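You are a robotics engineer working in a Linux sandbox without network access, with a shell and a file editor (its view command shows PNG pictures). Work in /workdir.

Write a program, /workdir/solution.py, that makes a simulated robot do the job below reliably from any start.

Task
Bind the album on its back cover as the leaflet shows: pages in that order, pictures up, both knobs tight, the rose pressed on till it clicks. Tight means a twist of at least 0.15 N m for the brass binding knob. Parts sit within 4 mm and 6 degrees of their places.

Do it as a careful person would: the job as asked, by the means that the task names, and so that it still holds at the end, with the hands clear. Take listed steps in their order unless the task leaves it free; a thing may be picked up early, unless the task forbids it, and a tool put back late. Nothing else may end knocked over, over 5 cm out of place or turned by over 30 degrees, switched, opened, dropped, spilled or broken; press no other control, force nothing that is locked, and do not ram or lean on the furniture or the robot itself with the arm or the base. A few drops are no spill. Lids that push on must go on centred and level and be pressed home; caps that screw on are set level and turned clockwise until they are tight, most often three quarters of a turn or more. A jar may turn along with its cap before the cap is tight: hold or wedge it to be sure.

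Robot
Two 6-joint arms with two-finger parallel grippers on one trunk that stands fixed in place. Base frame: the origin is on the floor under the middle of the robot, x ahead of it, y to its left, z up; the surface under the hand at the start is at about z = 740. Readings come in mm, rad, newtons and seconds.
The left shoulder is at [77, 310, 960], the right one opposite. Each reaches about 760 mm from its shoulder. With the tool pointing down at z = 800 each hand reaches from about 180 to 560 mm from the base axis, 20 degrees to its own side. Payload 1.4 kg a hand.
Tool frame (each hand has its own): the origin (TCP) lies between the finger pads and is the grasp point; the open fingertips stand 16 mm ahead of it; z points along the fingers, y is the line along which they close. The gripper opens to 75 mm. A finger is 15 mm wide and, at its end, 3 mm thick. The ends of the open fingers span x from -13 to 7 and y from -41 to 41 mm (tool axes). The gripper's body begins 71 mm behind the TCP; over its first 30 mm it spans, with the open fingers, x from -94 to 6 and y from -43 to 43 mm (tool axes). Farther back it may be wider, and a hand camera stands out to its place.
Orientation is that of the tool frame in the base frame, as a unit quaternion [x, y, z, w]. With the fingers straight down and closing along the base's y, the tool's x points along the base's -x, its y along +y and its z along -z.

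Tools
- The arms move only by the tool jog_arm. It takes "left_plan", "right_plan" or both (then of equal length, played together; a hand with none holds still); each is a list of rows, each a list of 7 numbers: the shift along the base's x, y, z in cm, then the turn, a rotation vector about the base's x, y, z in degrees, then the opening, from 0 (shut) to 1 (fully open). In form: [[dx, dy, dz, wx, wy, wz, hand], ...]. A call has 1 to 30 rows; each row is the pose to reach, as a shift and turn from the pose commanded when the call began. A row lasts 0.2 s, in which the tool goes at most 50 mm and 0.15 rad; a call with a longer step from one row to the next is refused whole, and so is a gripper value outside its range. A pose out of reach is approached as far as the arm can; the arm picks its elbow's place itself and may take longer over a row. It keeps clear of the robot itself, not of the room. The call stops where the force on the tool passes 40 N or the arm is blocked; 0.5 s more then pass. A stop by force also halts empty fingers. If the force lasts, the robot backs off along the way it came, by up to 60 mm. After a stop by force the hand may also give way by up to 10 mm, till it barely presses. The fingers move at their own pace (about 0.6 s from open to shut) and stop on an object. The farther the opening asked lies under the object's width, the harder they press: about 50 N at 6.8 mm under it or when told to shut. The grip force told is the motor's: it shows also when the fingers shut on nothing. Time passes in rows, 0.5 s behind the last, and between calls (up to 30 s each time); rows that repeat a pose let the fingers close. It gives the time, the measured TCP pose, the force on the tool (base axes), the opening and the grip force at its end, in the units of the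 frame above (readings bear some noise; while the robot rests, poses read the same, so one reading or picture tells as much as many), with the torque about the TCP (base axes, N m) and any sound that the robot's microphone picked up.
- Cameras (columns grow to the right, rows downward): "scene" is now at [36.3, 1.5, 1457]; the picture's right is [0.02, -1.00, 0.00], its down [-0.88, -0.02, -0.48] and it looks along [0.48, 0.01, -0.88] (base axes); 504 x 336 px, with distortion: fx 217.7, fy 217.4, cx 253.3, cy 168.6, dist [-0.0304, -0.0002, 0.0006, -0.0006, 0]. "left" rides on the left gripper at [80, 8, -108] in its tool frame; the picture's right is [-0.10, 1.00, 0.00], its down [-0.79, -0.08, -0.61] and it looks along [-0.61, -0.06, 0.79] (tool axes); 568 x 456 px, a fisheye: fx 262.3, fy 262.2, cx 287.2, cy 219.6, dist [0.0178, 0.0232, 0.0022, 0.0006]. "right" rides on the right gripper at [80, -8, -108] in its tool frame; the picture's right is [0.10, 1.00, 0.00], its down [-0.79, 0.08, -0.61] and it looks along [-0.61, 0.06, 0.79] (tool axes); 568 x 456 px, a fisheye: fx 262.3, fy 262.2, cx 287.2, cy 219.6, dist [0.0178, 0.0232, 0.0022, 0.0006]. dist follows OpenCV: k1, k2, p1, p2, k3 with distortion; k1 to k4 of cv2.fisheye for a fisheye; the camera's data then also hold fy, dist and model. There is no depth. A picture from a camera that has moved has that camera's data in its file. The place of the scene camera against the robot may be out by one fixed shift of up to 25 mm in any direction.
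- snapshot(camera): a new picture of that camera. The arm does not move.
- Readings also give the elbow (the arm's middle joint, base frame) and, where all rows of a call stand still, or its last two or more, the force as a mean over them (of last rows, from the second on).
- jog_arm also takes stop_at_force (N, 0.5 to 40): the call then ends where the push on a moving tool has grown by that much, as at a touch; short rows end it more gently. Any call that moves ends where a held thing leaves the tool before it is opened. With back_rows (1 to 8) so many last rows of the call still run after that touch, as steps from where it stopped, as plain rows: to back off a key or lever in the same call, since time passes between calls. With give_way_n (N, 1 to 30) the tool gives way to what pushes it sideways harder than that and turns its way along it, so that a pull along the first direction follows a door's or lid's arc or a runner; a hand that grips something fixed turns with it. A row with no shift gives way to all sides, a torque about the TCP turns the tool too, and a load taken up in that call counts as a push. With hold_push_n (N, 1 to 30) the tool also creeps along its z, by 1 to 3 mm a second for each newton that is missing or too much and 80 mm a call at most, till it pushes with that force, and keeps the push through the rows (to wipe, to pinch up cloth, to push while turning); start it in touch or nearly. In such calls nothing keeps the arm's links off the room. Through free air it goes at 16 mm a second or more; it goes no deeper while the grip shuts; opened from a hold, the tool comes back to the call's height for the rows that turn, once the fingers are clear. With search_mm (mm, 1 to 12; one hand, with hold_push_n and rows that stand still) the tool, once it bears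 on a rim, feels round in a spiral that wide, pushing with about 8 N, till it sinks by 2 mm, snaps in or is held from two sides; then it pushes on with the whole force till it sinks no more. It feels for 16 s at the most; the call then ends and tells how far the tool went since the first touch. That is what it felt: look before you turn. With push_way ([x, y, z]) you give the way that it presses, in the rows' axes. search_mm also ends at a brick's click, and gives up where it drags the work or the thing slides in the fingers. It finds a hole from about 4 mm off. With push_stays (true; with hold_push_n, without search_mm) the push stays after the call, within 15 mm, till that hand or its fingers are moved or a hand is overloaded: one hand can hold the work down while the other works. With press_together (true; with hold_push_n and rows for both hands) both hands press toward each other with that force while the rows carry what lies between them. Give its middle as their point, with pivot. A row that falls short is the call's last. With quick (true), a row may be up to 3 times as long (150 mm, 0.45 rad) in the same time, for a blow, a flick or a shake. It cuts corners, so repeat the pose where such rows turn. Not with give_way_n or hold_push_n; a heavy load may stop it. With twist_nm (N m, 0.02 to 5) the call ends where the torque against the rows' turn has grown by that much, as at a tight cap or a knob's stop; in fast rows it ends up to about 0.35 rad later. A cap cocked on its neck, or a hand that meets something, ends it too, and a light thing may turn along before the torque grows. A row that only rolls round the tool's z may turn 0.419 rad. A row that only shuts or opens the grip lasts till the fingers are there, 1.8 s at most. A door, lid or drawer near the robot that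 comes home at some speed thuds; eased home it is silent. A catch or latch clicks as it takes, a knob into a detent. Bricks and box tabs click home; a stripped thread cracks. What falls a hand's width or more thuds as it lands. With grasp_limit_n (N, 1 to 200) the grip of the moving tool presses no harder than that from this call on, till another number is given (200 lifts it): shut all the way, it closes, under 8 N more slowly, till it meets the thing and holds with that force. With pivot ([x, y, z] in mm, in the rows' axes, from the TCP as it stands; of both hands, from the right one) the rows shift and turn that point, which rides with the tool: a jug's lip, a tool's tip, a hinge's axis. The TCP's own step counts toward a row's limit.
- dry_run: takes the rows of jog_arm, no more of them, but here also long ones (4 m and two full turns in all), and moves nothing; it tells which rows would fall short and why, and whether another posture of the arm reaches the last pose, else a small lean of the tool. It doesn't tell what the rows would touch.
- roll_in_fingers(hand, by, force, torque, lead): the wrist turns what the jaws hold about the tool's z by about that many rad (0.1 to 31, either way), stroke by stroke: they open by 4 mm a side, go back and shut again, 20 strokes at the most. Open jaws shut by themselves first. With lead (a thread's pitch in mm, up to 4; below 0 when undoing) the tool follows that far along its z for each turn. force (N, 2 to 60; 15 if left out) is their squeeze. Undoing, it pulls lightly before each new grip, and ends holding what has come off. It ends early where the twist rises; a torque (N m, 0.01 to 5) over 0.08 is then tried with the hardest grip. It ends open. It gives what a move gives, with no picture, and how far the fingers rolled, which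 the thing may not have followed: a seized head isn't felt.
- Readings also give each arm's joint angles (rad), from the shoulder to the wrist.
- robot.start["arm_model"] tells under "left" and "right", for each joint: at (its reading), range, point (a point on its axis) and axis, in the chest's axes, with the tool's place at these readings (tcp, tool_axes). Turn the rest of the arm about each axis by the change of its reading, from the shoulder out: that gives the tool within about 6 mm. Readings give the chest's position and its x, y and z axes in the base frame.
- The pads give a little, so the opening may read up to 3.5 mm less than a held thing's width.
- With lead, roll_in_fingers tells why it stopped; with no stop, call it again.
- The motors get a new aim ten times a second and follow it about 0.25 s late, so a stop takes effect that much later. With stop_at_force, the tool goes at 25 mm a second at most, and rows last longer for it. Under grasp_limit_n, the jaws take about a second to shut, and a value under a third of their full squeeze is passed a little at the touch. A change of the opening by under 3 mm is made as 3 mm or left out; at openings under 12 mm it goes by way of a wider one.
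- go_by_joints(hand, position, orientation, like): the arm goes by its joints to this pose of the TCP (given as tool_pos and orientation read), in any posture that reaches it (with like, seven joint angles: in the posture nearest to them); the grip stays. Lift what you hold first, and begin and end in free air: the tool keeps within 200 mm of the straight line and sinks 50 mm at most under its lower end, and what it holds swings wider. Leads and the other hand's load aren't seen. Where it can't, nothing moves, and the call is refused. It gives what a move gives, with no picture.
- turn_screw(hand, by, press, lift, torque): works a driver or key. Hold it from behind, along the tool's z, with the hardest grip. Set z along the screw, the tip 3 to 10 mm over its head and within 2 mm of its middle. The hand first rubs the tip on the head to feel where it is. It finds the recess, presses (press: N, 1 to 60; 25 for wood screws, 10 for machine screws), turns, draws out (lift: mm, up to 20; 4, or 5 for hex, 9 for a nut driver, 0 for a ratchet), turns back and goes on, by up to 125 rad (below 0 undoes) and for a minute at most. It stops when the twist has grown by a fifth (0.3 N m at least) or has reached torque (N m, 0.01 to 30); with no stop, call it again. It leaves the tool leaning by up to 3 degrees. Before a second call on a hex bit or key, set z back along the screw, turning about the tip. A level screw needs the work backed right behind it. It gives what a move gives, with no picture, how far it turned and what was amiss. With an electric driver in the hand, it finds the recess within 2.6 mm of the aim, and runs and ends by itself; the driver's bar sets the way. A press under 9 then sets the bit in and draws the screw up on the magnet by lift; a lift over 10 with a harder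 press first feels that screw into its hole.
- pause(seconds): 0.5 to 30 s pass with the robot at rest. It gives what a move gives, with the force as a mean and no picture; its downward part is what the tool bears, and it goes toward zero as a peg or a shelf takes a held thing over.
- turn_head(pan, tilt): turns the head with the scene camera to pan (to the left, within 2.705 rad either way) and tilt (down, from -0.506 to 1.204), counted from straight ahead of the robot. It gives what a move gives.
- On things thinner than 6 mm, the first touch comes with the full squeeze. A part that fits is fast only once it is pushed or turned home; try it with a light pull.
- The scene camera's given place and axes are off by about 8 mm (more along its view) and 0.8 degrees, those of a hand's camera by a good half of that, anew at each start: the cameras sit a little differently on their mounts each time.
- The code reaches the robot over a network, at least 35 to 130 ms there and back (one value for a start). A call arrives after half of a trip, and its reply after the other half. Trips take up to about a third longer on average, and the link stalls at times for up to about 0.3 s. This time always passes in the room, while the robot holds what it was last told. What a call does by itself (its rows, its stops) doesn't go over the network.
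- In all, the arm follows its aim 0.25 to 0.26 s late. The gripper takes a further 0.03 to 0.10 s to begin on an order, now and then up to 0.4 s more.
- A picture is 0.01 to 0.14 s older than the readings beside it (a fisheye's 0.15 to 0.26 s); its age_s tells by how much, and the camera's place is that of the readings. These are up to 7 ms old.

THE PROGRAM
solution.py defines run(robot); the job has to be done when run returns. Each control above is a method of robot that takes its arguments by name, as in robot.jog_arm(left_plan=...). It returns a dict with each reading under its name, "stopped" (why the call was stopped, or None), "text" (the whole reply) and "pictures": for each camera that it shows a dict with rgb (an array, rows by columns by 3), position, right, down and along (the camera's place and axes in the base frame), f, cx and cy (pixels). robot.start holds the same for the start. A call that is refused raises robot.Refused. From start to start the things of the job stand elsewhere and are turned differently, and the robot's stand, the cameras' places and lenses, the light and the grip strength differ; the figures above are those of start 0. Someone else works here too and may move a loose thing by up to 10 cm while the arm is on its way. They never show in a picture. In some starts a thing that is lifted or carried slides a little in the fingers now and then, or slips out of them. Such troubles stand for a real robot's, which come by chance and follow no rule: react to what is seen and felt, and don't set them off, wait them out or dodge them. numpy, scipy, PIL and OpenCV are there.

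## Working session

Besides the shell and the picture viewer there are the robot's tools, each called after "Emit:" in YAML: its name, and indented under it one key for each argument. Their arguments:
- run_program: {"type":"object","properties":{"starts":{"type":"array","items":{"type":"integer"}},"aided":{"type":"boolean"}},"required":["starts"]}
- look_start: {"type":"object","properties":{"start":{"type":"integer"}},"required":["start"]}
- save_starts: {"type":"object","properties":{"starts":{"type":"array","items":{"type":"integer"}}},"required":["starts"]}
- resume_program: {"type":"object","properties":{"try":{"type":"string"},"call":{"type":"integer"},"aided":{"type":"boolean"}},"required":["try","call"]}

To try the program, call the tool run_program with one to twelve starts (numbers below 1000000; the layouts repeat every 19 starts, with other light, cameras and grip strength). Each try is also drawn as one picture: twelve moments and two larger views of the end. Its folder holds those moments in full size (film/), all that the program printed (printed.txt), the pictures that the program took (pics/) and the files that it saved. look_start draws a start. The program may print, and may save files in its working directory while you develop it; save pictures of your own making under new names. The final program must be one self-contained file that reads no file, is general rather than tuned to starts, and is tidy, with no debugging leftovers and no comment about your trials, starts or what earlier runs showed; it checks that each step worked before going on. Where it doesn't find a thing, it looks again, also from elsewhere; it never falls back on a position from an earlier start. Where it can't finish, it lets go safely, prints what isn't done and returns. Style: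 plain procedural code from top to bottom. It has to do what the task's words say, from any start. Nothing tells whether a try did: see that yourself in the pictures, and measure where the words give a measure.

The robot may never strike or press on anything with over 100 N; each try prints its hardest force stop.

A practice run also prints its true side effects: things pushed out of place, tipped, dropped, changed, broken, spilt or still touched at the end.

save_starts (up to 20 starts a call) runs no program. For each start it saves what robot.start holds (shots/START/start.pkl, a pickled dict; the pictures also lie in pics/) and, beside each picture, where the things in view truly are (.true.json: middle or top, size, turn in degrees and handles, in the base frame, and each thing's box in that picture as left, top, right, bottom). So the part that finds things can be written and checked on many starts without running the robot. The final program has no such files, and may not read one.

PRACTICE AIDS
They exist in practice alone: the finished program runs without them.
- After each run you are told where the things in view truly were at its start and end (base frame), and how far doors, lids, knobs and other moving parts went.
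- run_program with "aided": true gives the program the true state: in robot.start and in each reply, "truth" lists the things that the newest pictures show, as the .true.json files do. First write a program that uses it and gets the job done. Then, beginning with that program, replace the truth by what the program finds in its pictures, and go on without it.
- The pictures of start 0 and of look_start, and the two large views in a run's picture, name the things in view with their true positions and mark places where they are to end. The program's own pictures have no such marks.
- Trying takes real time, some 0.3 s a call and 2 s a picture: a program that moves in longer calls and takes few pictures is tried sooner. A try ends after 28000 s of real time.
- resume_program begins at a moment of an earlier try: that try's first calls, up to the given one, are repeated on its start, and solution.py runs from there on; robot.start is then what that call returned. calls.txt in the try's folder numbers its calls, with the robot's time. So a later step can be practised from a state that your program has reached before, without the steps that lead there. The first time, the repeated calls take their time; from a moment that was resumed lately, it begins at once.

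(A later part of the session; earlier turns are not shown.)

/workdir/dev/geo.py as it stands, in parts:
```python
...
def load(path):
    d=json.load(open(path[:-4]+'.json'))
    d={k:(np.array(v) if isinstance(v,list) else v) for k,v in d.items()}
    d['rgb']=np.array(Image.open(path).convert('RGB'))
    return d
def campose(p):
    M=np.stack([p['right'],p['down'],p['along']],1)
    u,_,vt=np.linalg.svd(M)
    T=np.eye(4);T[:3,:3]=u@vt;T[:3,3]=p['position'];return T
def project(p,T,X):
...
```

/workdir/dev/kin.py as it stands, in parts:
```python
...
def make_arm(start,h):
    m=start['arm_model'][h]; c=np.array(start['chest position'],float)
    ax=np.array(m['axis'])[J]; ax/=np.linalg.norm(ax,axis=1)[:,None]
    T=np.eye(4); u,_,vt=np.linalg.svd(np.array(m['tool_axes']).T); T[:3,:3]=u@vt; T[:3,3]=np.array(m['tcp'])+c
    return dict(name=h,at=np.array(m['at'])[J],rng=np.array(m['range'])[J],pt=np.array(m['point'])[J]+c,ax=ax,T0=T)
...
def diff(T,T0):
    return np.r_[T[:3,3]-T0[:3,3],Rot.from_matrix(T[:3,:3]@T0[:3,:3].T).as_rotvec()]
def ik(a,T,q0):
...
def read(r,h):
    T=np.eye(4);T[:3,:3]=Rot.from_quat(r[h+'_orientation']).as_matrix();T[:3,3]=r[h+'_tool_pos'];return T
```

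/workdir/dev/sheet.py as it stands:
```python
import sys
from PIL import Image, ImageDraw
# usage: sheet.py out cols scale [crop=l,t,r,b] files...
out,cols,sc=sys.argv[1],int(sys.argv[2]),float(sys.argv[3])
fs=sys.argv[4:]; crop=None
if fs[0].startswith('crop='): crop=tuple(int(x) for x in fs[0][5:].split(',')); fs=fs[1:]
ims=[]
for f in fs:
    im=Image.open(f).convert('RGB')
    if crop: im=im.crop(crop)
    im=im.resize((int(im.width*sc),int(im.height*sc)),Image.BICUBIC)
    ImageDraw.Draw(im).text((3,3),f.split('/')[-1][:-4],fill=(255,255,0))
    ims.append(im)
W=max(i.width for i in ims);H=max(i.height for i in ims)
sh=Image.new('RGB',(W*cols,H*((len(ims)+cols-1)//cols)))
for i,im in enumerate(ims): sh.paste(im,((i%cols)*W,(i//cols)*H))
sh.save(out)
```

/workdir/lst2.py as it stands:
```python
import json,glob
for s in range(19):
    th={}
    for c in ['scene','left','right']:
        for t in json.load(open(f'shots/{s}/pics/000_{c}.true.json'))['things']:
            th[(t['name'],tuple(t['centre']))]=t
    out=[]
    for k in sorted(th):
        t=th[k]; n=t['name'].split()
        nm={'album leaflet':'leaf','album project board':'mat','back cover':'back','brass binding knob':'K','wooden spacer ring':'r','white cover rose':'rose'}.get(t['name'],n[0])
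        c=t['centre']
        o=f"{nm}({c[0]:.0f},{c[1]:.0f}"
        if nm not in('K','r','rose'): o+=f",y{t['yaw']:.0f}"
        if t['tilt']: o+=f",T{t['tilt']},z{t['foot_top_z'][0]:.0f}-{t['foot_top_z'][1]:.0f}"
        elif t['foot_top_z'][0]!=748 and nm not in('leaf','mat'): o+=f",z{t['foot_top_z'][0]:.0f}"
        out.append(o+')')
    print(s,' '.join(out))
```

Emit:
run_program:
  starts: [1,16]
  aided: true

```text
start 1: the program crashed; ended at 24 s after 14 calls; force stops 0; side effects: none; picture: runs/004_start1/film.png
truly, at the start (base frame, mm): red album page middle [495.0, -220.0, 753.0], turned -90.0 degrees; wooden spacer ring middle [309.0, 101.0, 752.0], turned 68.0 degrees; wooden spacer ring middle [306.0, -131.0, 752.0], turned -163.0 degrees; teal album page middle [345.0, 220.0, 753.0], turned -90.0 degrees; wooden spacer ring middle [396.0, 326.0, 752.0], turned -126.0 degrees; wooden spacer ring middle [360.0, -95.0, 752.0], turned -135.0 degrees; yellow album page middle [495.0, 220.0, 753.0], turned -90.0 degrees; wooden spacer ring middle [366.0, -39.0, 752.0], turned -108.0 degrees; wooden spacer ring middle [549.0, -44.0, 752.0], turned 86.0 degrees; purple front cover middle [338.0, -273.0, 757.0], turned 76.0 degrees; brass binding knob middle [490.0, 402.0, 754.0], turned -25.0 degrees; brass binding knob middle [539.0, 96.0, 754.0], turned 110.0 degrees; white cover rose middle [508.0, -393.0, 758.0], turned 85.0 degrees; album project board middle [405.0, 0.0, 746.0], turned -90.0 degrees; back cover middle [450.0, 0.0, 772.0], turned -90.0 degrees; album leaflet middle [706.0, -49.0, 873.0], turned -88.0 degrees
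truly, at the end (base frame, mm): red album page middle [495.0, -220.0, 753.0], turned -90.0 degrees; wooden spacer ring middle [309.0, 101.0, 752.0], turned 68.0 degrees; wooden spacer ring middle [306.0, -131.0, 752.0], turned -163.0 degrees; teal album page middle [345.0, 220.0, 753.0], turned -90.0 degrees; wooden spacer ring middle [396.0, 326.0, 752.0], turned -126.0 degrees; wooden spacer ring middle [360.0, -95.0, 752.0], turned -135.0 degrees; yellow album page middle [495.0, 220.0, 753.0], turned -90.0 degrees; wooden spacer ring middle [366.0, -39.0, 752.0], turned -108.0 degrees; wooden spacer ring middle [549.0, -44.0, 752.0], turned 86.0 degrees; purple front cover middle [338.0, -273.0, 757.0], turned 76.0 degrees; brass binding knob middle [490.0, 402.0, 754.0], turned -25.0 degrees; brass binding knob middle [539.0, 96.0, 754.0], turned 110.0 degrees; white cover rose middle [508.0, -393.0, 758.0], turned 85.0 degrees; album project board middle [405.0, 0.0, 746.0], turned -90.0 degrees; back cover middle [450.0, 0.0, 772.0], turned -90.0 degrees; album leaflet middle [706.0, -49.0, 873.0], turned -88.0 degrees
Traceback (most recent call last):
  File "solution.py", line 36, in run
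    go(h,t); snap(h); k+=1
    ~~^^^^^
  File "solution.py", line 20, in go
    while Ts: r=rows(h,Ts[:30],g); Ts=Ts[30:]
                ~~~~^^^^^^^^^^^^^
  File "solution.py", line 9, in rows
    r=robot.jog_arm(**{h+'_plan':[[float(x) for x in q] for q in pl]},**k)
Refused: row 1 steps farther than a row can; nothing moved

start 16: the program ran to its end; ended at 409 s after 310 calls; force stops 0; side effects: none; picture: runs/004_start16/film.png
truly, at the start (base frame, mm): red album page middle [495.0, -120.0, 753.0], turned -90.0 degrees; wooden spacer ring middle [354.0, 57.0, 752.0], turned 44.0 degrees; wooden spacer ring middle [273.0, 82.0, 752.0], turned -8.0 degrees; teal album page middle [329.0, 396.0, 753.0], turned 83.0 degrees; wooden spacer ring middle [278.0, -57.0, 752.0], turned -130.0 degrees; wooden spacer ring middle [274.0, 8.0, 752.0], turned 28.0 degrees; yellow album page middle [495.0, 320.0, 753.0], turned -90.0 degrees; wooden spacer ring middle [325.0, -13.0, 752.0], turned 113.0 degrees; wooden spacer ring middle [328.0, 190.0, 752.0], turned -63.0 degrees; purple front cover middle [347.0, -204.0, 757.0], turned -77.0 degrees; brass binding knob middle [300.0, 287.0, 754.0], turned 101.0 degrees; brass binding knob middle [383.0, 245.0, 754.0], turned -76.0 degrees; white cover rose middle [463.0, -332.0, 750.0], turned 38.0 degrees; album project board middle [405.0, 100.0, 746.0], turned -90.0 degrees; back cover middle [450.0, 100.0, 772.0], turned -90.0 degrees; album leaflet middle [690.0, 118.0, 873.0], turned -86.0 degrees
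truly, at the end (base frame, mm): red album page middle [495.0, -120.0, 753.0], turned -90.0 degrees; wooden spacer ring middle [354.0, 57.0, 752.0], turned 44.0 degrees; wooden spacer ring middle [273.0, 82.0, 752.0], turned -8.0 degrees; teal album page middle [329.0, 396.0, 753.0], turned 83.0 degrees; wooden spacer ring middle [278.0, -57.0, 752.0], turned -130.0 degrees; wooden spacer ring middle [274.0, 8.0, 752.0], turned 28.0 degrees; yellow album page middle [495.0, 320.0, 753.0], turned -90.0 degrees; wooden spacer ring middle [325.0, -13.0, 752.0], turned 113.0 degrees; wooden spacer ring middle [328.0, 190.0, 752.0], turned -63.0 degrees; purple front cover middle [347.0, -204.0, 757.0], turned -77.0 degrees; brass binding knob middle [300.0, 287.0, 754.0], turned 101.0 degrees; brass binding knob middle [383.0, 245.0, 754.0], turned -76.0 degrees; white cover rose middle [463.0, -332.0, 750.0], turned 38.0 degrees; album project board middle [405.0, 100.0, 746.0], turned -90.0 degrees; back cover middle [450.0, 100.0, 772.0], turned -90.0 degrees; album leaflet middle [690.0, 118.0, 873.0], turned -86.0 degrees
```

```bash
cd /workdir
cat > dev/t2.py <<'E'
from kin import *
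np.set_printoptions(precision=1,suppress=True,linewidth=200)
s,log=pickle.load(open('/workdir/runs/004_start16/log.pkl','rb'))
for h in('left','right'):
    a=make_arm(s,h); L=[l for l in log if l[0]=='move' and l[1]==h]
    E=[];prev=None
    for i,(_,_,c,r) in enumerate(L):
        qj=np.array(r[h+'_joint angles'])[J]
        qc,_=ik(a,c,qj); qr,_=ik(a,read(r,h),qj)
        if prev is not None and (i%2==0 or i<40) and (h=='left' or i<50):
            print(h[0],i,'dcmd',(qc-prev[0])*1e3,'dq',(qj-prev[1])*1e3,'lag',(qc-qj)*1e3,'pos',c[:3,3]-read(r,h)[:3,3]) if (20<i<95) else None
        prev=(qc,qj); E.append((qr-qj)*1e3)
    print(np.mean(E,0),np.std(E,0))
E
cd dev; python3 t2.py
```

```text
l 21 dcmd [  -37.   -307.7   528.4  -179.1  -258.6 -1144.9] dq [  -31.  -408.   751.  -259.  -255. -1146.] lag [ 11.3 -69.4 144.7 -88.2  -3.8  27. ] pos [-17.    1.3  -5.9]
l 22 dcmd [ 171.8    8.7  -40.2  -10.1  258.6 1354.8] dq [ 158.    2.  -34.  -19.  246. 1342.] lag [ 25.2 -62.7 138.6 -79.3   8.7  39.8] pos [-18.6   0.6  -8.1]
l 23 dcmd [-728.6 -117.5  238.1 -120.6    0.  1555.5] dq [-696. -117.  245. -129.    9. 1579.] lag [ -7.4 -63.2 131.6 -70.9  -0.3  16.3] pos [-17.4   1.   -6.7]
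l 24 dcmd [  395.1    41.1  -112.2   -58.8  -228.  -2224.9] dq [  375.    33.  -110.   -51.  -227. -2228.] lag [ 12.7 -55.1 129.5 -78.7  -1.2  19.3] pos [-16.6  -1.2  -8.7]
l 25 dcmd [  -9.2  271.1 -408.   258.7 -208.3 -504.9] dq [  -5.  311. -494.  299. -210. -510.] lag [   8.5  -95.   215.5 -119.     0.4   24.4] pos [-18.9   1.2 -10.2]
l 26 dcmd [-284.9 -164.1  332.9 -160.7  436.3 1161.1] dq [-271. -185.  393. -190.  430. 1164.] lag [ -5.4 -74.2 155.5 -89.7   6.7  21.6] pos [-17.7   2.9  -6.5]
l 27 dcmd [ -42.  -279.7  389.7 -110.     0.   656.9] dq [ -40. -297.  429. -135.    3.  660.] lag [ -7.4 -56.9 116.1 -64.7   3.7  18.5] pos [-17.8   2.2  -7.4]
l 28 dcmd [ 293.7  -43.8   78.3 -423.5 -203.  -723.7] dq [ 274.  -49.   85. -427. -202. -724.] lag [ 12.3 -51.7 109.5 -61.2   2.7  18.7] pos [-18.8  -0.7  -7.5]
l 29 dcmd [ 350.4 -162.2  234.9  106.2   45.7 -176.4] dq [ 328. -166.  250.   94.   36. -199.] lag [ 34.7 -47.9  94.3 -49.   12.4  41.3] pos [-21.    1.4  -6.4]
l 30 dcmd [-1030.9   308.8  -540.7   442.1   157.4  1557.4] dq [-973.  314. -571.  461.  168. 1598.] lag [-23.1 -53.1 124.6 -67.9   1.7   0.7] pos [-18.6   1.8  -9.4]
l 31 dcmd [ 851.5  -70.9  175.  -341.8  110.8 -495.5] dq [ 813.  -68.  184. -350.  103. -520.] lag [ 15.4 -56.1 115.6 -59.7   9.5  25.2] pos [-18.4   2.   -6.7]
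l 32 dcmd [-0.8  2.2 -3.4  1.1 -0.2 -0.7] dq [-2.  0.  0.  0.  0.  0.] lag [ 16.6 -53.9 112.2 -58.6   9.4  24.5] pos [-17.9   1.6  -6.6]
l 33 dcmd [-0.7  2.2 -3.4  1.1 -0.2 -0.7] dq [ 0.  0.  0.  0.  0. -2.] lag [ 15.9 -51.6 108.8 -57.4   9.2  25.8] pos [-17.5   0.9  -6.5]
l 34 dcmd [-0.7  2.2 -3.4  1.1 -0.2 -0.7] dq [0. 0. 0. 0. 0. 0.] lag [ 15.2 -49.4 105.4 -56.3   9.   25. ] pos [-16.8   1.   -6.6]
l 35 dcmd [-0.7  2.2 -3.4  1.1 -0.2 -0.7] dq [-2.  0. -2.  0.  0. -3.] lag [ 16.4 -47.2 103.9 -55.2   8.8  27.3] pos [-16.8   0.6  -7. ]
l 36 dcmd [-0.7  2.2 -3.4  1.1 -0.2 -0.7] dq [ 4.  0. -4.  0.  0.  0.] lag [ 11.7 -45.  104.5 -54.    8.7  26.6] pos [-16.5   2.1  -7.5]
l 37 dcmd [-0.7  2.2 -3.5  1.2 -0.2 -0.7] dq [-5.  0. -3.  0.  0. -2.] lag [ 15.9 -42.8 104.  -52.9   8.5  27.9] pos [-17.6   1.   -8.8]
l 38 dcmd [-0.7  2.2 -3.5  1.2 -0.2 -0.7] dq [0. 0. 0. 0. 0. 0.] lag [ 15.2 -40.5 100.5 -51.7   8.3  27.1] pos [-16.9   1.   -8.8]
l 39 dcmd [-0.7  2.2 -3.5  1.2 -0.2 -0.7] dq [ 0.  4. -2.  0.  0.  0.] lag [ 14.5 -42.3  99.1 -50.5   8.1  26.4] pos [-17.1   1.6  -8.3]
l 40 dcmd [ 0.7 -2.2  3.5 -1.2  0.2  0.7] dq [ 1. -2. -2.  0.  0.  0.] lag [ 14.2 -42.5 104.5 -51.7   8.3  27.1] pos [-17.7   1.8  -8.5]
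l 42 dcmd [ 0.7 -2.2  3.5 -1.2  0.2  0.7] dq [0. 0. 0. 0. 0. 0.] lag [ 15.7 -47.  111.5 -54.    8.7  28.6] pos [-19.2   1.8  -8.5]
l 44 dcmd [ 0.7 -2.2  3.4 -1.1  0.2  0.7] dq [0. 0. 0. 0. 0. 0.] lag [ 17.2 -51.4 114.4 -56.3   9.   30. ] pos [-19.5   1.5  -7.7]
l 46 dcmd [ 0.7 -2.2  3.4 -1.1  0.2  0.7] dq [ 0. -2.  4. -3.  0.  0.] lag [ 16.6 -53.9 112.2 -55.6   9.4  31.5] pos [-18.7   1.1  -6.4]
l 48 dcmd [ 0.8 -2.2  3.4 -1.1  0.2  0.7] dq [-2. -4.  4.  0.  0.  0.] lag [ 18.2 -51.3 109.  -57.8   9.7  33. ] pos [-18.    0.9  -6.8]
l 50 dcmd [ 0.8 -2.2  3.4 -1.1  0.2  0.7] dq [ 2. -3.  3.  0.  0.  2.] lag [ 17.7 -54.7 112.8 -60.   10.1  32.4] pos [-18.7   0.7  -7. ]
l 52 dcmd [ 0.8 -2.2  3.4 -1.1  0.2  0.7] dq [ 2. -4.  5. -2.  0.  0.] lag [ 17.2 -53.1 112.6 -60.2  10.4  33.9] pos [-18.3   0.6  -7.2]
l 54 dcmd [-0.8  2.2 -3.4  1.1 -0.2 -0.7] dq [0. 0. 0. 0. 0. 0.] lag [ 19.2 -50.1 108.6 -58.2  10.4  33.9] pos [-17.8  -0.1  -7.1]
l 56 dcmd [-0.8  2.2 -3.4  1.1 -0.2 -0.7] dq [ 2.  2. -2.  2.  2.  0.] lag [ 15.7 -47.7 103.8 -58.    8.1  32.4] pos [-17.1   0.3  -7.5]
l 58 dcmd [-0.8  2.2 -3.4  1.1 -0.2 -0.7] dq [ 0.  2. -2.  0.  0.  0.] lag [ 16.2 -43.3 102.  -53.8   7.7  31. ] pos [-17.3   0.3  -8.6]
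l 60 dcmd [-1.6 -1.1  1.7 -0.8 -0.4 -1.6] dq [-2.  0. -4.  0.  0.  0.] lag [ 15.8 -42.1 104.3 -53.5   7.2  28.7] pos [-17.4   1.2  -9.5]
l 62 dcmd [-1.6 -1.1  1.7 -0.8 -0.4 -1.6] dq [0. 0. 0. 0. 0. 2.] lag [ 14.6 -44.3 107.7 -55.    6.4  25.5] pos [-17.9   2.   -9.5]
l 64 dcmd [-1.6 -1.1  1.7 -0.8 -0.4 -1.6] dq [-1.  0.  0.  0.  0. -4.] lag [ 12.4 -46.5 111.  -56.6   5.6  26.4] pos [-18.3   2.9  -9.6]
l 66 dcmd [-1.6 -1.1  1.7 -0.8 -0.4 -1.6] dq [ 0.  0.  0.  0.  0. -3.] lag [  9.2 -48.6 114.4 -58.1   4.9  26.3] pos [-18.2   3.5  -9.2]
l 68 dcmd [ 1.6  1.1 -1.6  0.8  0.4  1.6] dq [2. 2. 0. 0. 0. 0.] lag [ 13.2 -48.6 112.4 -58.1   4.9  28.3] pos [-18.5   1.9  -8.9]
l 70 dcmd [ 1.6  1.1 -1.7  0.8  0.4  1.6] dq [0. 0. 0. 0. 0. 0.] lag [ 16.4 -46.5 109.  -56.6   5.6  31.4] pos [-18.5   0.9  -9.1]
l 72 dcmd [ 1.6  1.1 -1.7  0.8  0.4  1.6] dq [4. 0. 0. 0. 0. 2.] lag [ 15.6 -44.3 105.7 -55.    6.4  32.5] pos [-18.    0.6  -9. ]
l 74 dcmd [ 1.6  1.1 -1.7  0.8  0.4  1.6] dq [ 1.  1. -3.  2.  0.  2.] lag [ 17.8 -43.1 105.3 -55.5   7.2  33.7] pos [-18.4   0.1  -9.1]
l 76 dcmd [ 1.6  1.1 -1.7  0.8  0.4  1.6] dq [ 1.  0. -2.  0.  0.  1.] lag [ 21.  -41.  103.9 -53.9   7.9  35.8] pos [-18.4  -0.6  -9.2]
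l 78 dcmd [ 1.6  1.1 -1.7  0.8  0.4  1.6] dq [ 2.  2. -3.  0.  0.  2.] lag [ 18.2 -42.8 105.5 -52.3   8.7  34.9] pos [-18.6   0.   -9.4]
l 80 dcmd [ 1.6  1.1 -1.7  0.8  0.4  1.5] dq [ 1. -2. -2.  2.  0.  3.] lag [ 20.3 -38.6 104.  -52.7   9.4  35. ] pos [-18.8  -0.1 -10.1]
l 82 dcmd [-1.6 -1.1  1.7 -0.8 -0.4 -1.5] dq [-2. -2.  0.  0.  0. -2.] lag [ 18.3 -40.6 106.  -54.7   9.4  33. ] pos [-18.4   0.8 -10.1]
l 84 dcmd [-1.6 -1.1  1.7 -0.8 -0.4 -1.5] dq [0. 0. 0. 0. 0. 0.] lag [ 15.2 -42.8 109.5 -56.3   8.7  29.9] pos [-18.7   2.1 -10. ]
l 86 dcmd [-1.6 -1.1  1.7 -0.8 -0.4 -1.6] dq [0. 0. 0. 0. 0. 0.] lag [ 14.  -45.  112.9 -57.9   7.9  26.8] pos [-18.7   2.8  -9.8]
l 88 dcmd [-0.  -1.  -1.4  2.4  0.  -0. ] dq [0. 0. 0. 0. 0. 0.] lag [ 13.4 -47.1 113.2 -56.3   7.5  27.2] pos [-19.    2.7  -9.3]
l 90 dcmd [ 0.  -1.  -1.4  2.4 -0.   0. ] dq [-4.  0.  0.  1.  0.  0.] lag [ 12.4 -49.1 110.3 -52.4   7.5  27.2] pos [-18.5   3.   -7.9]
l 92 dcmd [-0.  -1.  -1.5  2.5  0.  -0. ] dq [ 0.  0.  0.  4.  0. -1.] lag [ 13.4 -51.1 107.4 -51.5   7.5  28.2] pos [-18.2   2.   -6.7]
l 94 dcmd [-0.  -1.  -1.5  2.5  0.  -0. ] dq [0. 0. 0. 3. 0. 1.] lag [ 13.4 -53.1 104.5 -49.5   7.5  27.2] pos [-17.4   2.2  -5.5]
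[-0.6  0.2 -0.5  0.4 -0.3 -0.3] [0.8 1.1 1.5 1.4 1.  1. ]
r 21 dcmd [ 0. -0.  0. -0.  0.  0.] dq [ 0.  0.  0. -1.  0.  0.] lag [  0.8  -0.3 -10.    5.8   1.3   0.3] pos [0.  1.1 2.9]
r 22 dcmd [-321.8  135.7 -241.3  -47.9 -259.1 -748.9] dq [-318.  127. -241.  -48. -252. -743.] lag [ -3.    8.4 -10.3   5.9  -5.8  -5.6] pos [ 0.6 -0.5 -2. ]
r 23 dcmd [-396.9 -308.3  512.5   -8.8 -175.3  805.8] dq [-400. -293.  504.   -5. -178.  792.] lag [ 0.1 -6.9 -1.7  2.1 -3.2  8.2] pos [0.6 0.3 3.3]
r 24 dcmd [  106.3   -65.6   205.6  -140.     -0.  -1169.1] dq [  100.   -72.   210.  -141.    -3. -1160.] lag [ 6.4 -0.4 -6.2  3.1 -0.2 -0.9] pos [0.2 2.5 1.6]
r 25 dcmd [ 473.4  396.1 -773.4  377.3   -0.  -241.8] dq [ 478.  384. -759.  368.    2. -234.] lag [  1.8  11.6 -20.6  12.4  -2.2  -8.7] pos [-0.2  0.  -0.9]
r 26 dcmd [ -341.7   196.5  -316.9   -51.1  -403.2 -1272.3] dq [ -340.   177.  -264.   -78.  -405. -1276.] lag [  0.2  31.2 -73.5  39.3  -0.4  -5. ] pos [1.3 1.4 2.5]
r 27 dcmd [ -387.3 -1038.7  1633.5  -423.3   403.2  1645.4] dq [ -386. -1000.  1553.  -376.   398.  1630.] lag [-1.1 -7.5  7.1 -8.   4.8 10.4] pos [ 0.3 -0.6  0.2]
r 28 dcmd [  726.5   443.   -576.2   133.3    -0.  -1697.7] dq [  724.   427.  -556.   117.     7. -1681.] lag [  1.4   8.5 -13.2   8.2  -2.2  -6.3] pos [-0.1  1.3 -0.5]
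r 29 dcmd [ -674.5 -1131.   1218.5   -90.9    -4.4  -852.2] dq [ -670. -1120.  1202.   -77.    -6.  -850.] lag [-3.  -2.5  3.3 -5.7 -0.6 -8.5] pos [ 0.5  0.1 -0.8]
r 30 dcmd [ 529.2  937.5 -866.2 -303.5 -110.8 1612.9] dq [ 522.  921. -845. -314. -110. 1597.] lag [  4.2  14.  -17.9   4.8  -1.4   7.4] pos [ 0.7  4.1 -0.7]
r 31 dcmd [ -285.4  -355.1   320.4   238.4  -144.7 -1000.4] dq [-281. -335.  301.  232. -143. -989.] lag [-0.2 -6.1  1.5 11.2 -3.1 -4. ] pos [-2.2 -0.7  1.5]
r 32 dcmd [  264.    923.  -1380.5   304.8   446.6  2229.6] dq [  262.   899. -1355.   308.   438.  2223.] lag [  1.8  18.  -24.    8.    5.5   2.6] pos [ 0.9  1.6 -3. ]
r 33 dcmd [-1.   3.9 -7.4  3.3 -0.2 -1. ] dq [ -2.   7. -10.   0.   0.  -2.] lag [  2.8  14.8 -21.4  11.4   5.4   3.6] pos [ 0.2  0.6 -2.1]
r 34 dcmd [-1.   3.9 -7.5  3.4 -0.2 -1. ] dq [  0.  10. -21.   8.   0.   0.] lag [ 1.9  8.7 -7.9  6.8  5.2  2.6] pos [-0.6 -0.2 -2.1]
r 35 dcmd [-1.   4.  -7.6  3.5 -0.2 -1. ] dq [0. 0. 0. 0. 0. 0.] lag [  0.9  12.7 -15.6  10.3   5.    1.7] pos [ 0.1 -0.2 -2.3]
r 36 dcmd [-1.   4.1 -7.8  3.5 -0.2 -1. ] dq [ 0.  4. -7.  4.  0.  0.] lag [ -0.1  12.8 -16.4   9.8   4.8   0.7] pos [ 0.7 -0.9 -2.5]
r 37 dcmd [-1.   4.1 -7.9  3.6 -0.2 -1. ] dq [-4.  0.  0.  0.  0.  0.] lag [  3.   16.9 -24.3  13.4   4.6  -0.3] pos [ 0.3  0.3 -2.3]
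r 38 dcmd [-1.   4.2 -8.1  3.7 -0.2 -1. ] dq [ 0.  5. -7.  3.  0.  0.] lag [  2.   16.1 -25.3  14.1   4.5  -1.2] pos [ 0.1  0.6 -1.5]
r 39 dcmd [-1.   4.3 -8.2  3.8 -0.2 -1. ] dq [ 0.  0. -2.  0.  0.  0.] lag [  1.   20.4 -31.5  17.9   4.3  -2.2] pos [ 0.9 -0.2 -2.1]
r 40 dcmd [-1.   4.4 -8.4  3.9 -0.2 -1. ] dq [  0.  12. -24.  13.   0.   0.] lag [  0.1  12.7 -15.9   8.7   4.1  -3.1] pos [ 0.5 -0.9 -2.1]
r 42 dcmd [ 1.  -4.3  8.2 -3.8  0.2  1. ] dq [-2.  0.  2.  0.  0.  0.] lag [ 0.   4.1  0.7  1.1  4.5 -1.2] pos [-0.4 -1.3 -2.1]
r 44 dcmd [ 1.  -4.1  7.9 -3.6  0.2  1. ] dq [ 0. -3. 13. -5.  0.  0.] lag [  1.9  -1.2 -11.4   4.8   4.8   0.7] pos [1.3 0.9 3.3]
r 46 dcmd [ 1.  -4.   7.6 -3.5  0.2  1. ] dq [ 0. -5. 12. -5.  0.  0.] lag [ 3.9 -4.3 -7.9  2.8  5.2  2.6] pos [0.3 1.4 3.3]
r 48 dcmd [ 1.  -3.9  7.4 -3.3  0.2  1. ] dq [ 0. -4.  3.  0.  0.  2.] lag [ 3.8 -6.   1.9 -4.   5.5  2.6] pos [0.3 1.4 2.8]
[ 0.   1.6 -3.4  1.8  0.2  0.2] [0.7 2.1 3.9 2.8 0.9 0.9]
```

```bash
cd /workdir/dev; cat > t3.py <<'E'
from kin import *
import matplotlib; matplotlib.use('Agg'); import matplotlib.pyplot as plt
np.set_printoptions(precision=1,suppress=True,linewidth=200)
s,log=pickle.load(open('/workdir/runs/004_start16/log.pkl','rb'))
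seen=set()
for i,l in enumerate(log):
    if l[0]=='move':
        for ln in l[3]['text'].split('\n'):
            k=ln.split(':')[0][:30]
            if k not in s['text'] and k not in seen: seen.add(k); print(i,ln[:300])
prev={}
for i,l in enumerate(log):
    if l[0]=='move':
        e=l[2][:3,3]-read(l[3],l[1])[:3,3]
        if l[1] in prev and np.linalg.norm(e-prev[l[1]])>9: print(i,l[1],l[2][:3,3],e,l[3]['stopped'],l[3][l[1]+'_joint angles'])
        prev[l[1]]=e
fig,ax=plt.subplots(2,1,figsize=(13,8))
for k,h in enumerate(('left','right')):
    L=[l for l in log if l[0]=='move' and l[1]==h]
    d=[np.linalg.norm(L[i][2][:3,3]-L[i-1][2][:3,3]) for i in range(len(L))]
    idx=[i for i in range(len(L)) if abs(d[i]-0.7)<0.01]; idx=[idx[0]-1]+idx
    C=np.array([L[i][2][:3,3] for i in idx]);M=np.array([L[i][3][h+'_tool_pos'] for i in idx])
    for j,c in enumerate('rgb'): ax[k].plot(C[:,j]-C[0,j],c+'--'); ax[k].plot(M[:,j]-M[0,j],c+'.-')
    ax[k].grid(); print(np.diff([L[i][3]['t'] for i in idx])[:8])
plt.tight_layout();plt.savefig('../pics/a.png',dpi=80)
E
python3 t3.py
```

```text
Traceback (most recent call last):
  File "/workdir/dev/t3.py", line 2, in <module>
    import matplotlib; matplotlib.use('Agg'); import matplotlib.pyplot as plt
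    ^^^^^^^^^^^^^^^^^
ModuleNotFoundError: No module named 'matplotlib'
```

```bash
cd /workdir/dev; cat > plot.py <<'E'
import numpy as np, cv2
COL=dict(r=(0,0,220),g=(0,150,0),b=(220,0,0),k=(0,0,0),m=(200,0,200),c=(180,180,0))
def panel(series,W=650,H=300,title=''):
    im=np.full((H,W,3),255,np.uint8)
    S=[(np.arange(len(s[0])),np.array(s[0],float),s[1]) if len(s)==2 else (np.array(s[0],float),np.array(s[1],float),s[2]) for s in series]
    x0,x1=min(s[0].min() for s in S),max(s[0].max() for s in S);y0,y1=min(s[1].min() for s in S),max(s[1].max() for s in S)
    f=lambda x,y:(int(45+(x-x0)/(x1-x0+1e-9)*(W-55)),int(H-20-(y-y0)/(y1-y0+1e-9)*(H-35)))
    def ticks(a,b):
        st=10**np.floor(np.log10((b-a+1e-9)/4)); st*= 5 if (b-a)/st>20 else 2 if (b-a)/st>10 else 1
        return np.arange(np.ceil(a/st)*st,b+1e-9,st)
    for y in ticks(y0,y1): cv2.line(im,f(x0,y),f(x1,y),(220,)*3); cv2.putText(im,f'{y:.3g}',(2,f(x0,y)[1]+4),0,0.4,(0,0,0))
    for x in ticks(x0,x1): cv2.line(im,f(x,y0),f(x,y1),(220,)*3); cv2.putText(im,f'{x:.3g}',(f(x,y0)[0]-8,H-5),0,0.4,(0,0,0))
    for x,y,st in S:
        P=[f(a,b) for a,b in zip(x,y)]
        if '-' in st: cv2.polylines(im,[np.array(P)],False,COL[st[0]],1,cv2.LINE_AA)
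        if '.' in st:
            for p in P: cv2.circle(im,p,2,COL[st[0]],-1)
    cv2.putText(im,title,(50,12),0,0.45,(0,0,0)); return im
def save(ps,cols=1,name='/workdir/pics/a.png'):
    while len(ps)%cols: ps.append(ps[0]*0+255)
    cv2.imwrite(name,np.vstack([np.hstack(ps[i:i+cols]) for i in range(0,len(ps),cols)]))
E
python3 - <<'E'
s=open('t3.py').read()
s=s.replace("import matplotlib; matplotlib.use('Agg'); import matplotlib.pyplot as plt","from plot import *").replace("fig,ax=plt.subplots(2,1,figsize=(13,8))","ps=[]")
s=s.replace("    for j,c in enumerate('rgb'): ax[k].plot(C[:,j]-C[0,j],c+'--'); ax[k].plot(M[:,j]-M[0,j],c+'.-')\n    ax[k].grid();","    ps.append(panel([(C[:,j]-C[0,j],c+'-') for j,c in enumerate('rgb')]+[(M[:,j]-M[0,j],c+'.-') for j,c in enumerate('rgb')],1000,300))\n    0;").replace("plt.tight_layout();plt.savefig('../pics/a.png',dpi=80)","save(ps)")
open('t3.py','w').write(s)
E
python3 t3.py
```

```text
0 left_mean force: [0.38, -0.17, 0.03]
0 right_mean force: [1.29, -0.67, 0.63]
0 right joints allow a turn about the tool's z of: [2.618, -1.745]
1 left joints allow a turn about the tool's z of: [1.571, -2.618]
19 left hand out of reach, approached as far as the arm can: row 12 (row 12: the arm would meet the robot's body; short by 20.0 mm and 0.017 rad)
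19 left [190.4 220.  853. ] [-19.5   1.1 -11.2] None [0.264, -0.421, 0.0, 2.625, 0.932, 1.573, 2.018]
43 left [445.2 101.4 849.8] [-17.    1.3  -5.9] None [0.463, 0.782, 0.0, 1.21, 1.204, 1.316, -1.759]
[0.9 0.8 0.7 0.8 0.8 0.8 0.8 0.8]
[0.9 0.8 0.8 0.8 0.8 0.7 0.8 0.8]
```

View /workdir/pics/a.png

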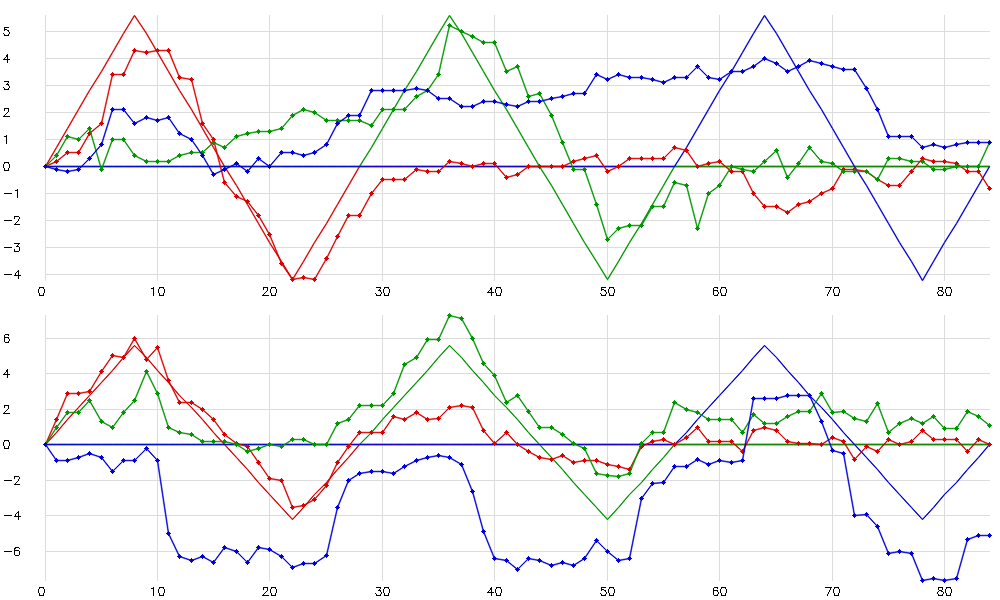

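```bash
cd /workdir/dev; cat > grid.py <<'E'
from geo import *
from kin import *
MAT_Z=748.0
_rays={}
def rays(p):
    key=(p['f'],p['cx'],p['cy'])
    if key not in _rays:
        h,w=p['rgb'].shape[:2]; u,v=np.meshgrid(np.arange(w),np.arange(h))
        _rays[key]=unproject(p,np.stack([u,v],-1))
    return _rays[key]
def unproject(p,uv):
    uv=np.asarray(uv,float); x=(uv[...,0]-p['cx'])/p['f']; y=(uv[...,1]-p['cy'])/p['fy']; k=p['dist']
    rd=np.hypot(x,y)+1e-9
    if p['model']=='fisheye':
        th=rd.copy()
        for _ in range(6):
            t2=th*th
            th=th-(th*(1+t2*(k[0]+t2*(k[1]+t2*(k[2]+t2*k[3]))))-rd)/(1+t2*(3*k[0]+t2*(5*k[1]+t2*(7*k[2]+9*t2*k[3]))))
        return np.stack([x/rd*np.sin(th),y/rd*np.sin(th),np.cos(th)],-1)
    a,b=x.copy(),y.copy()
    for _ in range(12):
        r2=a*a+b*b; s=1+r2*(k[0]+r2*(k[1]+r2*k[4]))
        a,b=(x-2*k[2]*a*b-k[3]*(r2+2*a*a))/s,(y-k[2]*(r2+2*b*b)-2*k[3]*a*b)/s
    d=np.stack([a,b,np.ones_like(a)],-1); return d/np.linalg.norm(d,axis=-1,keepdims=True)
def on_plane(T,d,z):
    w=d@T[:3,:3].T
    return T[:3,3]+w*((z-T[2,3])/np.minimum(w[...,2],-1e-3))[...,None]
def nudge(T,d):
    N=T.copy();N[:3,:3]=Rot.from_rotvec(d[3:]).as_matrix()@T[:3,:3];N[:3,3]=T[:3,3]+d[:3];return N
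def blur(a,s): return cv2.GaussianBlur(a,(0,0),s)
def mat_pixels(p,T,mid):
    rgb=p['rgb'].astype(np.float32); g=rgb@np.array([.3,.55,.15],np.float32)
    X=on_plane(T,rays(p),MAT_Z); sm=blur(rgb,1.5)+4; B=blur(g,3)
    inside=(np.abs(X[...,0]-mid[0])<170)&(np.abs(X[...,1]-mid[1])<420)&(np.linalg.norm(X-T[:3,3],axis=-1)<2.2*(T[2,3]-MAT_Z))&(rays(p)[...,2]>0.47)
    inside[330:]=False
    ch=np.log(sm[...,[0,2]]/sm[...,1:2])
    if inside.sum()<2000: return g,B,inside&False
    H,e0,e1=np.histogram2d(*ch[inside].T,bins=60,range=[[-.6,.6],[-.6,.6]],weights=B[inside])
    i,j=np.unravel_index(blur(H,1).argmax(),H.shape); mode=np.array([e0[i],e1[j]])+.01
    ok=inside&(np.linalg.norm(ch-mode,axis=-1)<0.13)
    lg=np.log(blur(g,1.3)+4); gm=np.hypot(*np.gradient(lg))
    ok&=gm<0.035
    ok&=B>0.35*np.percentile(B[ok],70) if ok.any() else ok
    ok=cv2.morphologyEx(ok.astype(np.uint8),cv2.MORPH_CLOSE,np.ones((3,3)))
    ok=cv2.erode(ok,np.ones((7,7)))>0
    return g,B,ok
def grid_search(p,T,mid,g,B,ok,span=8):
    r=(blur(g,1.0)-blur(g,3.0))*ok; sd=1.48*np.median(np.abs(r[ok])); r=np.clip(r,-3*sd,3*sd).astype(np.float32)
    X=on_plane(T,rays(p)[ok],MAT_Z); dist=np.linalg.norm(X-T[:3,3],axis=1); c=np.average(X,0,dist**-4)
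    N=256;res=1.0;o=(np.arange(N)-N/2)*res; P=np.stack([*np.meshgrid(c[0]+o,c[1]+o,indexing='ij'),np.full((N,N),MAT_Z)],-1)
    win=np.exp(-(o[:,None]**2+o[None]**2)/2/75**2).astype(np.float32)
    yaws,scs=np.meshgrid(np.radians(np.arange(-9,9.1,.4)),np.arange(.86,1.16,.007),indexing='ij')
    best=(-1,)
    def score(rx,ry):
        Tn=nudge(T,np.radians([0,0,0,rx,ry,0])); uv=project(p,Tn,P).astype(np.float32)
        im=cv2.remap(r,uv[...,0],uv[...,1],cv2.INTER_LINEAR)*win
        F=cv2.dft(cv2.copyMakeBorder(im,0,N,0,N,0),flags=cv2.DFT_COMPLEX_OUTPUT); F=np.fft.fftshift(cv2.magnitude(F[...,0],F[...,1]))
        S=0
        for k in(2,3,4):
            f=k/20/scs*2*N*res
            for a in(yaws,yaws+np.pi/2): S=S+cv2.remap(F,(N+f*np.sin(a)).astype(np.float32),(N+f*np.cos(a)).astype(np.float32),cv2.INTER_LINEAR)
        i=np.unravel_index(S.argmax(),S.shape); return S[i],rx,ry,yaws[i],scs[i]
    best=max(score(rx,ry) for rx in np.arange(-span,span+.1,2) for ry in np.arange(-span,span+.1,2))
    for st in(1,.5): best=max(score(best[1]+a*st,best[2]+b*st) for a in(-1,0,1) for b in(-1,0,1))
    _,rx,ry,yaw,sc=best
    Tn=nudge(nudge(T,np.radians([0,0,0,rx,ry,0])),[0,0,(T[2,3]-MAT_Z)*(1/sc-1),0,0,-yaw])
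    return Tn
def grid_shift(p,T,org,g,B,ok):
    r=(blur(g,1.0)-blur(g,3.0))[ok]; sd=1.48*np.median(np.abs(r)); r=np.clip(r,-3*sd,3*sd)
    X=on_plane(T,rays(p)[ok],MAT_Z); w=np.linalg.norm(X-T[:3,3],axis=1)**-2; d=np.zeros(6)
    for a in(0,1):
        h=np.bincount(((X[:,a]-org[a])%20*4).astype(int)%80,r*w,80); h=np.convolve(np.tile(h,3),np.hanning(9),'same')[80:160]
        d[a]=-(((h.argmax()+.5)/4+10)%20-10)
    return nudge(T,d)
def grid_fit(p,T,org,g,B,ok,scales=(2.2,1.4,0.9,0.9)):
    D=rays(p)[ok]; b=B[ok]/B[ok].mean(); prev=None
    for s in scales:
        if s!=prev:
            m=blur(ok.astype(np.float32),2.5*s)+1e-3
            r=(blur(g*ok,s)/(blur(ok.astype(np.float32),s)+1e-3)-blur(g*ok,2.5*s)/m)[ok]; sd=1.48*np.median(np.abs(r)); r=np.clip(r,-4*sd,4*sd); prev=s
        s1,s2=np.hypot(s,.9),np.hypot(2.5*s,.9)
        for it in range(3):
            X=on_plane(T,D,MAT_Z); v=X-T[:3,3]; rng=np.linalg.norm(v,axis=1); G=0;Jm=0
            for a in(0,1):
                n=np.zeros_like(v);n[:,a]=1;n[:,2]=-v[:,a]/v[:,2]
                k=p['f']/rng/np.linalg.norm(n,axis=1); e=((X[:,a]-org[a]+10)%20-10)*k
                g1,g2=np.exp(-e*e/2/s1**2)/s1,np.exp(-e*e/2/s2**2)/s2
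                G=G+b*k*(g1-g2); Jm=Jm+(b*k*k*e*(g2/s2**2-g1/s1**2))[:,None]*np.hstack([n,np.cross(v,n)])
            amp=(G@r)/(G@G); z=amp*np.sqrt(G@G)/sd/(3.5*s)
            if amp<=0: return T,0,None
            Hs=Jm.T@Jm*amp**2; 
            T=nudge(T,np.linalg.solve(Hs,amp*Jm.T@(r-amp*G)))
    return T,z,np.linalg.inv(Hs)*(sd*3.5*s)**2
E
cat > t4.py <<'E'
from grid import *
import sys,time
np.set_printoptions(precision=2,suppress=True,linewidth=200)
s,log=pickle.load(open('/workdir/runs/004_start16/log.pkl','rb'))
mid=(405,100); out=[]
for i,l in enumerate(log):
    if l[0]=='pic' and l[1]!='scene':
        t0=time.time()
        p=l[2];T0=campose(p); g,B,ok=mat_pixels(p,T0,mid)
        if ok.sum()<3000: print(i,'few'); continue
        T=grid_search(p,T0,mid,g,B,ok); g,B,ok=mat_pixels(p,T,mid); T=grid_shift(p,T,(235,-320),g,B,ok); t1=time.time()
        T2,z,C=grid_fit(p,T,(235,-320),g,B,ok)
        d=diff(T2,T0)
        out.append((i,l[1],T2,z,C))
        if len(out)%2: print(i,l[1],ok.sum(),d[:3],np.degrees(d[3:]),'z %.0f'%z,np.sqrt(np.diag(C))[:3] if z else '','%.1f %.1f'%(t1-t0,time.time()-t1))
pickle.dump(out,open('reg16.pkl','wb'))
E
python3 t4.py
```

```text
4 left 45130 [ 3.35 -0.7   2.91] [-1.81  2.05  1.3 ] z 58 [0.15 0.18 0.07] 0.5 0.1
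8 left 39534 [7.47 2.98 3.63] [-0.16  2.61  1.64] z 49 [0.19 0.19 0.13] 0.4 0.1
12 left 51720 [9.76 5.1  2.89] [2.07 2.1  1.54] z 52 [0.23 0.23 0.13] 0.5 0.1
16 left 58069 [10.01  6.4   3.72] [2.12 2.34 1.5 ] z 54 [0.23 0.17 0.1 ] 0.4 0.1
20 left 37574 [ 3.84  5.68 -3.72] [0.58 2.63 1.54] z 52 [0.24 0.25 0.2 ] 0.4 0.1
24 left 43947 [5.64 2.77 1.7 ] [1.01 2.87 1.45] z 45 [0.21 0.22 0.18] 0.4 0.1
28 left 55402 [ 6.01 -9.28 -1.33] [1.85 1.95 1.35] z 57 [0.16 0.15 0.12] 0.4 0.1
32 left 48534 [ 6.62 -0.13  1.8 ] [-0.59  2.97  1.19] z 54 [0.15 0.14 0.11] 0.4 0.1
36 left 37352 [ 6.76  2.13 -0.8 ] [1.22 2.25 1.53] z 37 [0.33 0.28 0.22] 0.4 0.1
40 left 46787 [3.93 1.64 3.98] [-1.04  2.45  1.23] z 57 [0.18 0.17 0.08] 0.4 0.1
44 left 58947 [ 5.51  2.04 -1.82] [2.04 2.28 1.21] z 49 [0.16 0.15 0.12] 0.4 0.1
48 left 45824 [3.96 2.59 2.98] [-0.51  2.63  1.22] z 53 [0.2  0.19 0.08] 0.4 0.1
52 left 41277 [ 4.47  3.24 -0.86] [1.48 2.89 1.25] z 43 [0.16 0.17 0.18] 0.4 0.1
56 left 60221 [6.96 3.21 5.49] [-0.2   2.76  1.18] z 55 [0.21 0.14 0.08] 0.4 0.1
60 left 56884 [7.51 7.23 2.22] [2.13 2.56 1.44] z 56 [0.15 0.15 0.11] 0.4 0.1
64 left 64587 [6.41 7.95 3.16] [1.17 2.91 1.34] z 58 [0.16 0.11 0.09] 0.4 0.1
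122 left 63219 [5.59 6.29 3.29] [1.14 2.88 1.13] z 55 [0.17 0.12 0.09] 0.5 0.1
154 right 43467 [ 4.88 -2.79 -0.68] [-1.3   0.9  -0.58] z 28 [0.41 0.41 0.18] 0.4 0.1
158 right 36187 [ 1.73 -1.29 -0.38] [-0.99  1.6  -0.47] z 28 [0.25 0.22 0.16] 0.4 0.1
162 right 35435 [ 1.97 -2.53 -1.7 ] [-1.37  1.03 -0.64] z 24 [0.4  0.34 0.18] 0.5 0.1
166 right 55545 [ 5.15 -6.17 -1.19] [-1.63  1.04 -0.6 ] z 36 [0.24 0.19 0.16] 0.5 0.1
170 right 49239 [ 3.   -1.04 -3.36] [-1.61  1.12 -0.32] z 32 [0.28 0.32 0.16] 0.5 0.1
174 right 37799 [ 3.78 -6.14 -0.97] [-1.18  1.28 -0.55] z 29 [0.3  0.32 0.2 ] 0.4 0.1
178 right 57542 [ 7.14 -7.01 -3.59] [-2.25  0.36 -0.52] z 38 [0.27 0.23 0.19] 0.4 0.1
182 right 35760 [ 2.78 -8.79 -3.51] [-1.74  0.91 -0.47] z 28 [0.21 0.19 0.17] 0.4 0.1
186 right 48861 [ 5.58 -5.24 -2.84] [-2.22  0.39 -0.38] z 33 [0.3  0.32 0.22] 0.4 0.1
190 right 34338 [ 3.95 -0.39 -1.45] [-0.77  1.41 -0.3 ] z 26 [0.43 0.45 0.28] 0.4 0.1
195 right 59443 [ 5.1  -6.36 -4.28] [-2.18  0.7  -0.38] z 36 [0.24 0.17 0.14] 0.4 0.1
199 right 60036 [ 5.54 -3.65 -0.91] [-1.67  0.94 -0.81] z 33 [0.32 0.23 0.13] 0.5 0.1
203 right 46402 [-0.   -3.8  -2.16] [-1.34  1.41 -0.46] z 38 [0.2  0.24 0.17] 0.5 0.1
207 right 63801 [ 4.52 -4.6  -3.46] [-1.89  0.63 -0.64] z 40 [0.24 0.24 0.1 ] 0.5 0.1
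211 right 54246 [ 5.26 -5.95 -1.14] [-1.78  0.75 -0.54] z 41 [0.21 0.22 0.15] 0.5 0.1
215 right 58852 [ 6.62 -7.77 -4.51] [-2.19  0.72 -0.57] z 36 [0.25 0.18 0.15] 0.5 0.1
273 right 59505 [ 6.05 -8.09 -4.06] [-2.12  0.58 -0.54] z 40 [0.23 0.16 0.13] 0.5 0.1
306 right 31601 [ 2.64 -4.21 -0.09] [-1.3   1.38 -0.58] z 28 [0.36 0.24 0.21] 0.5 0.1
```

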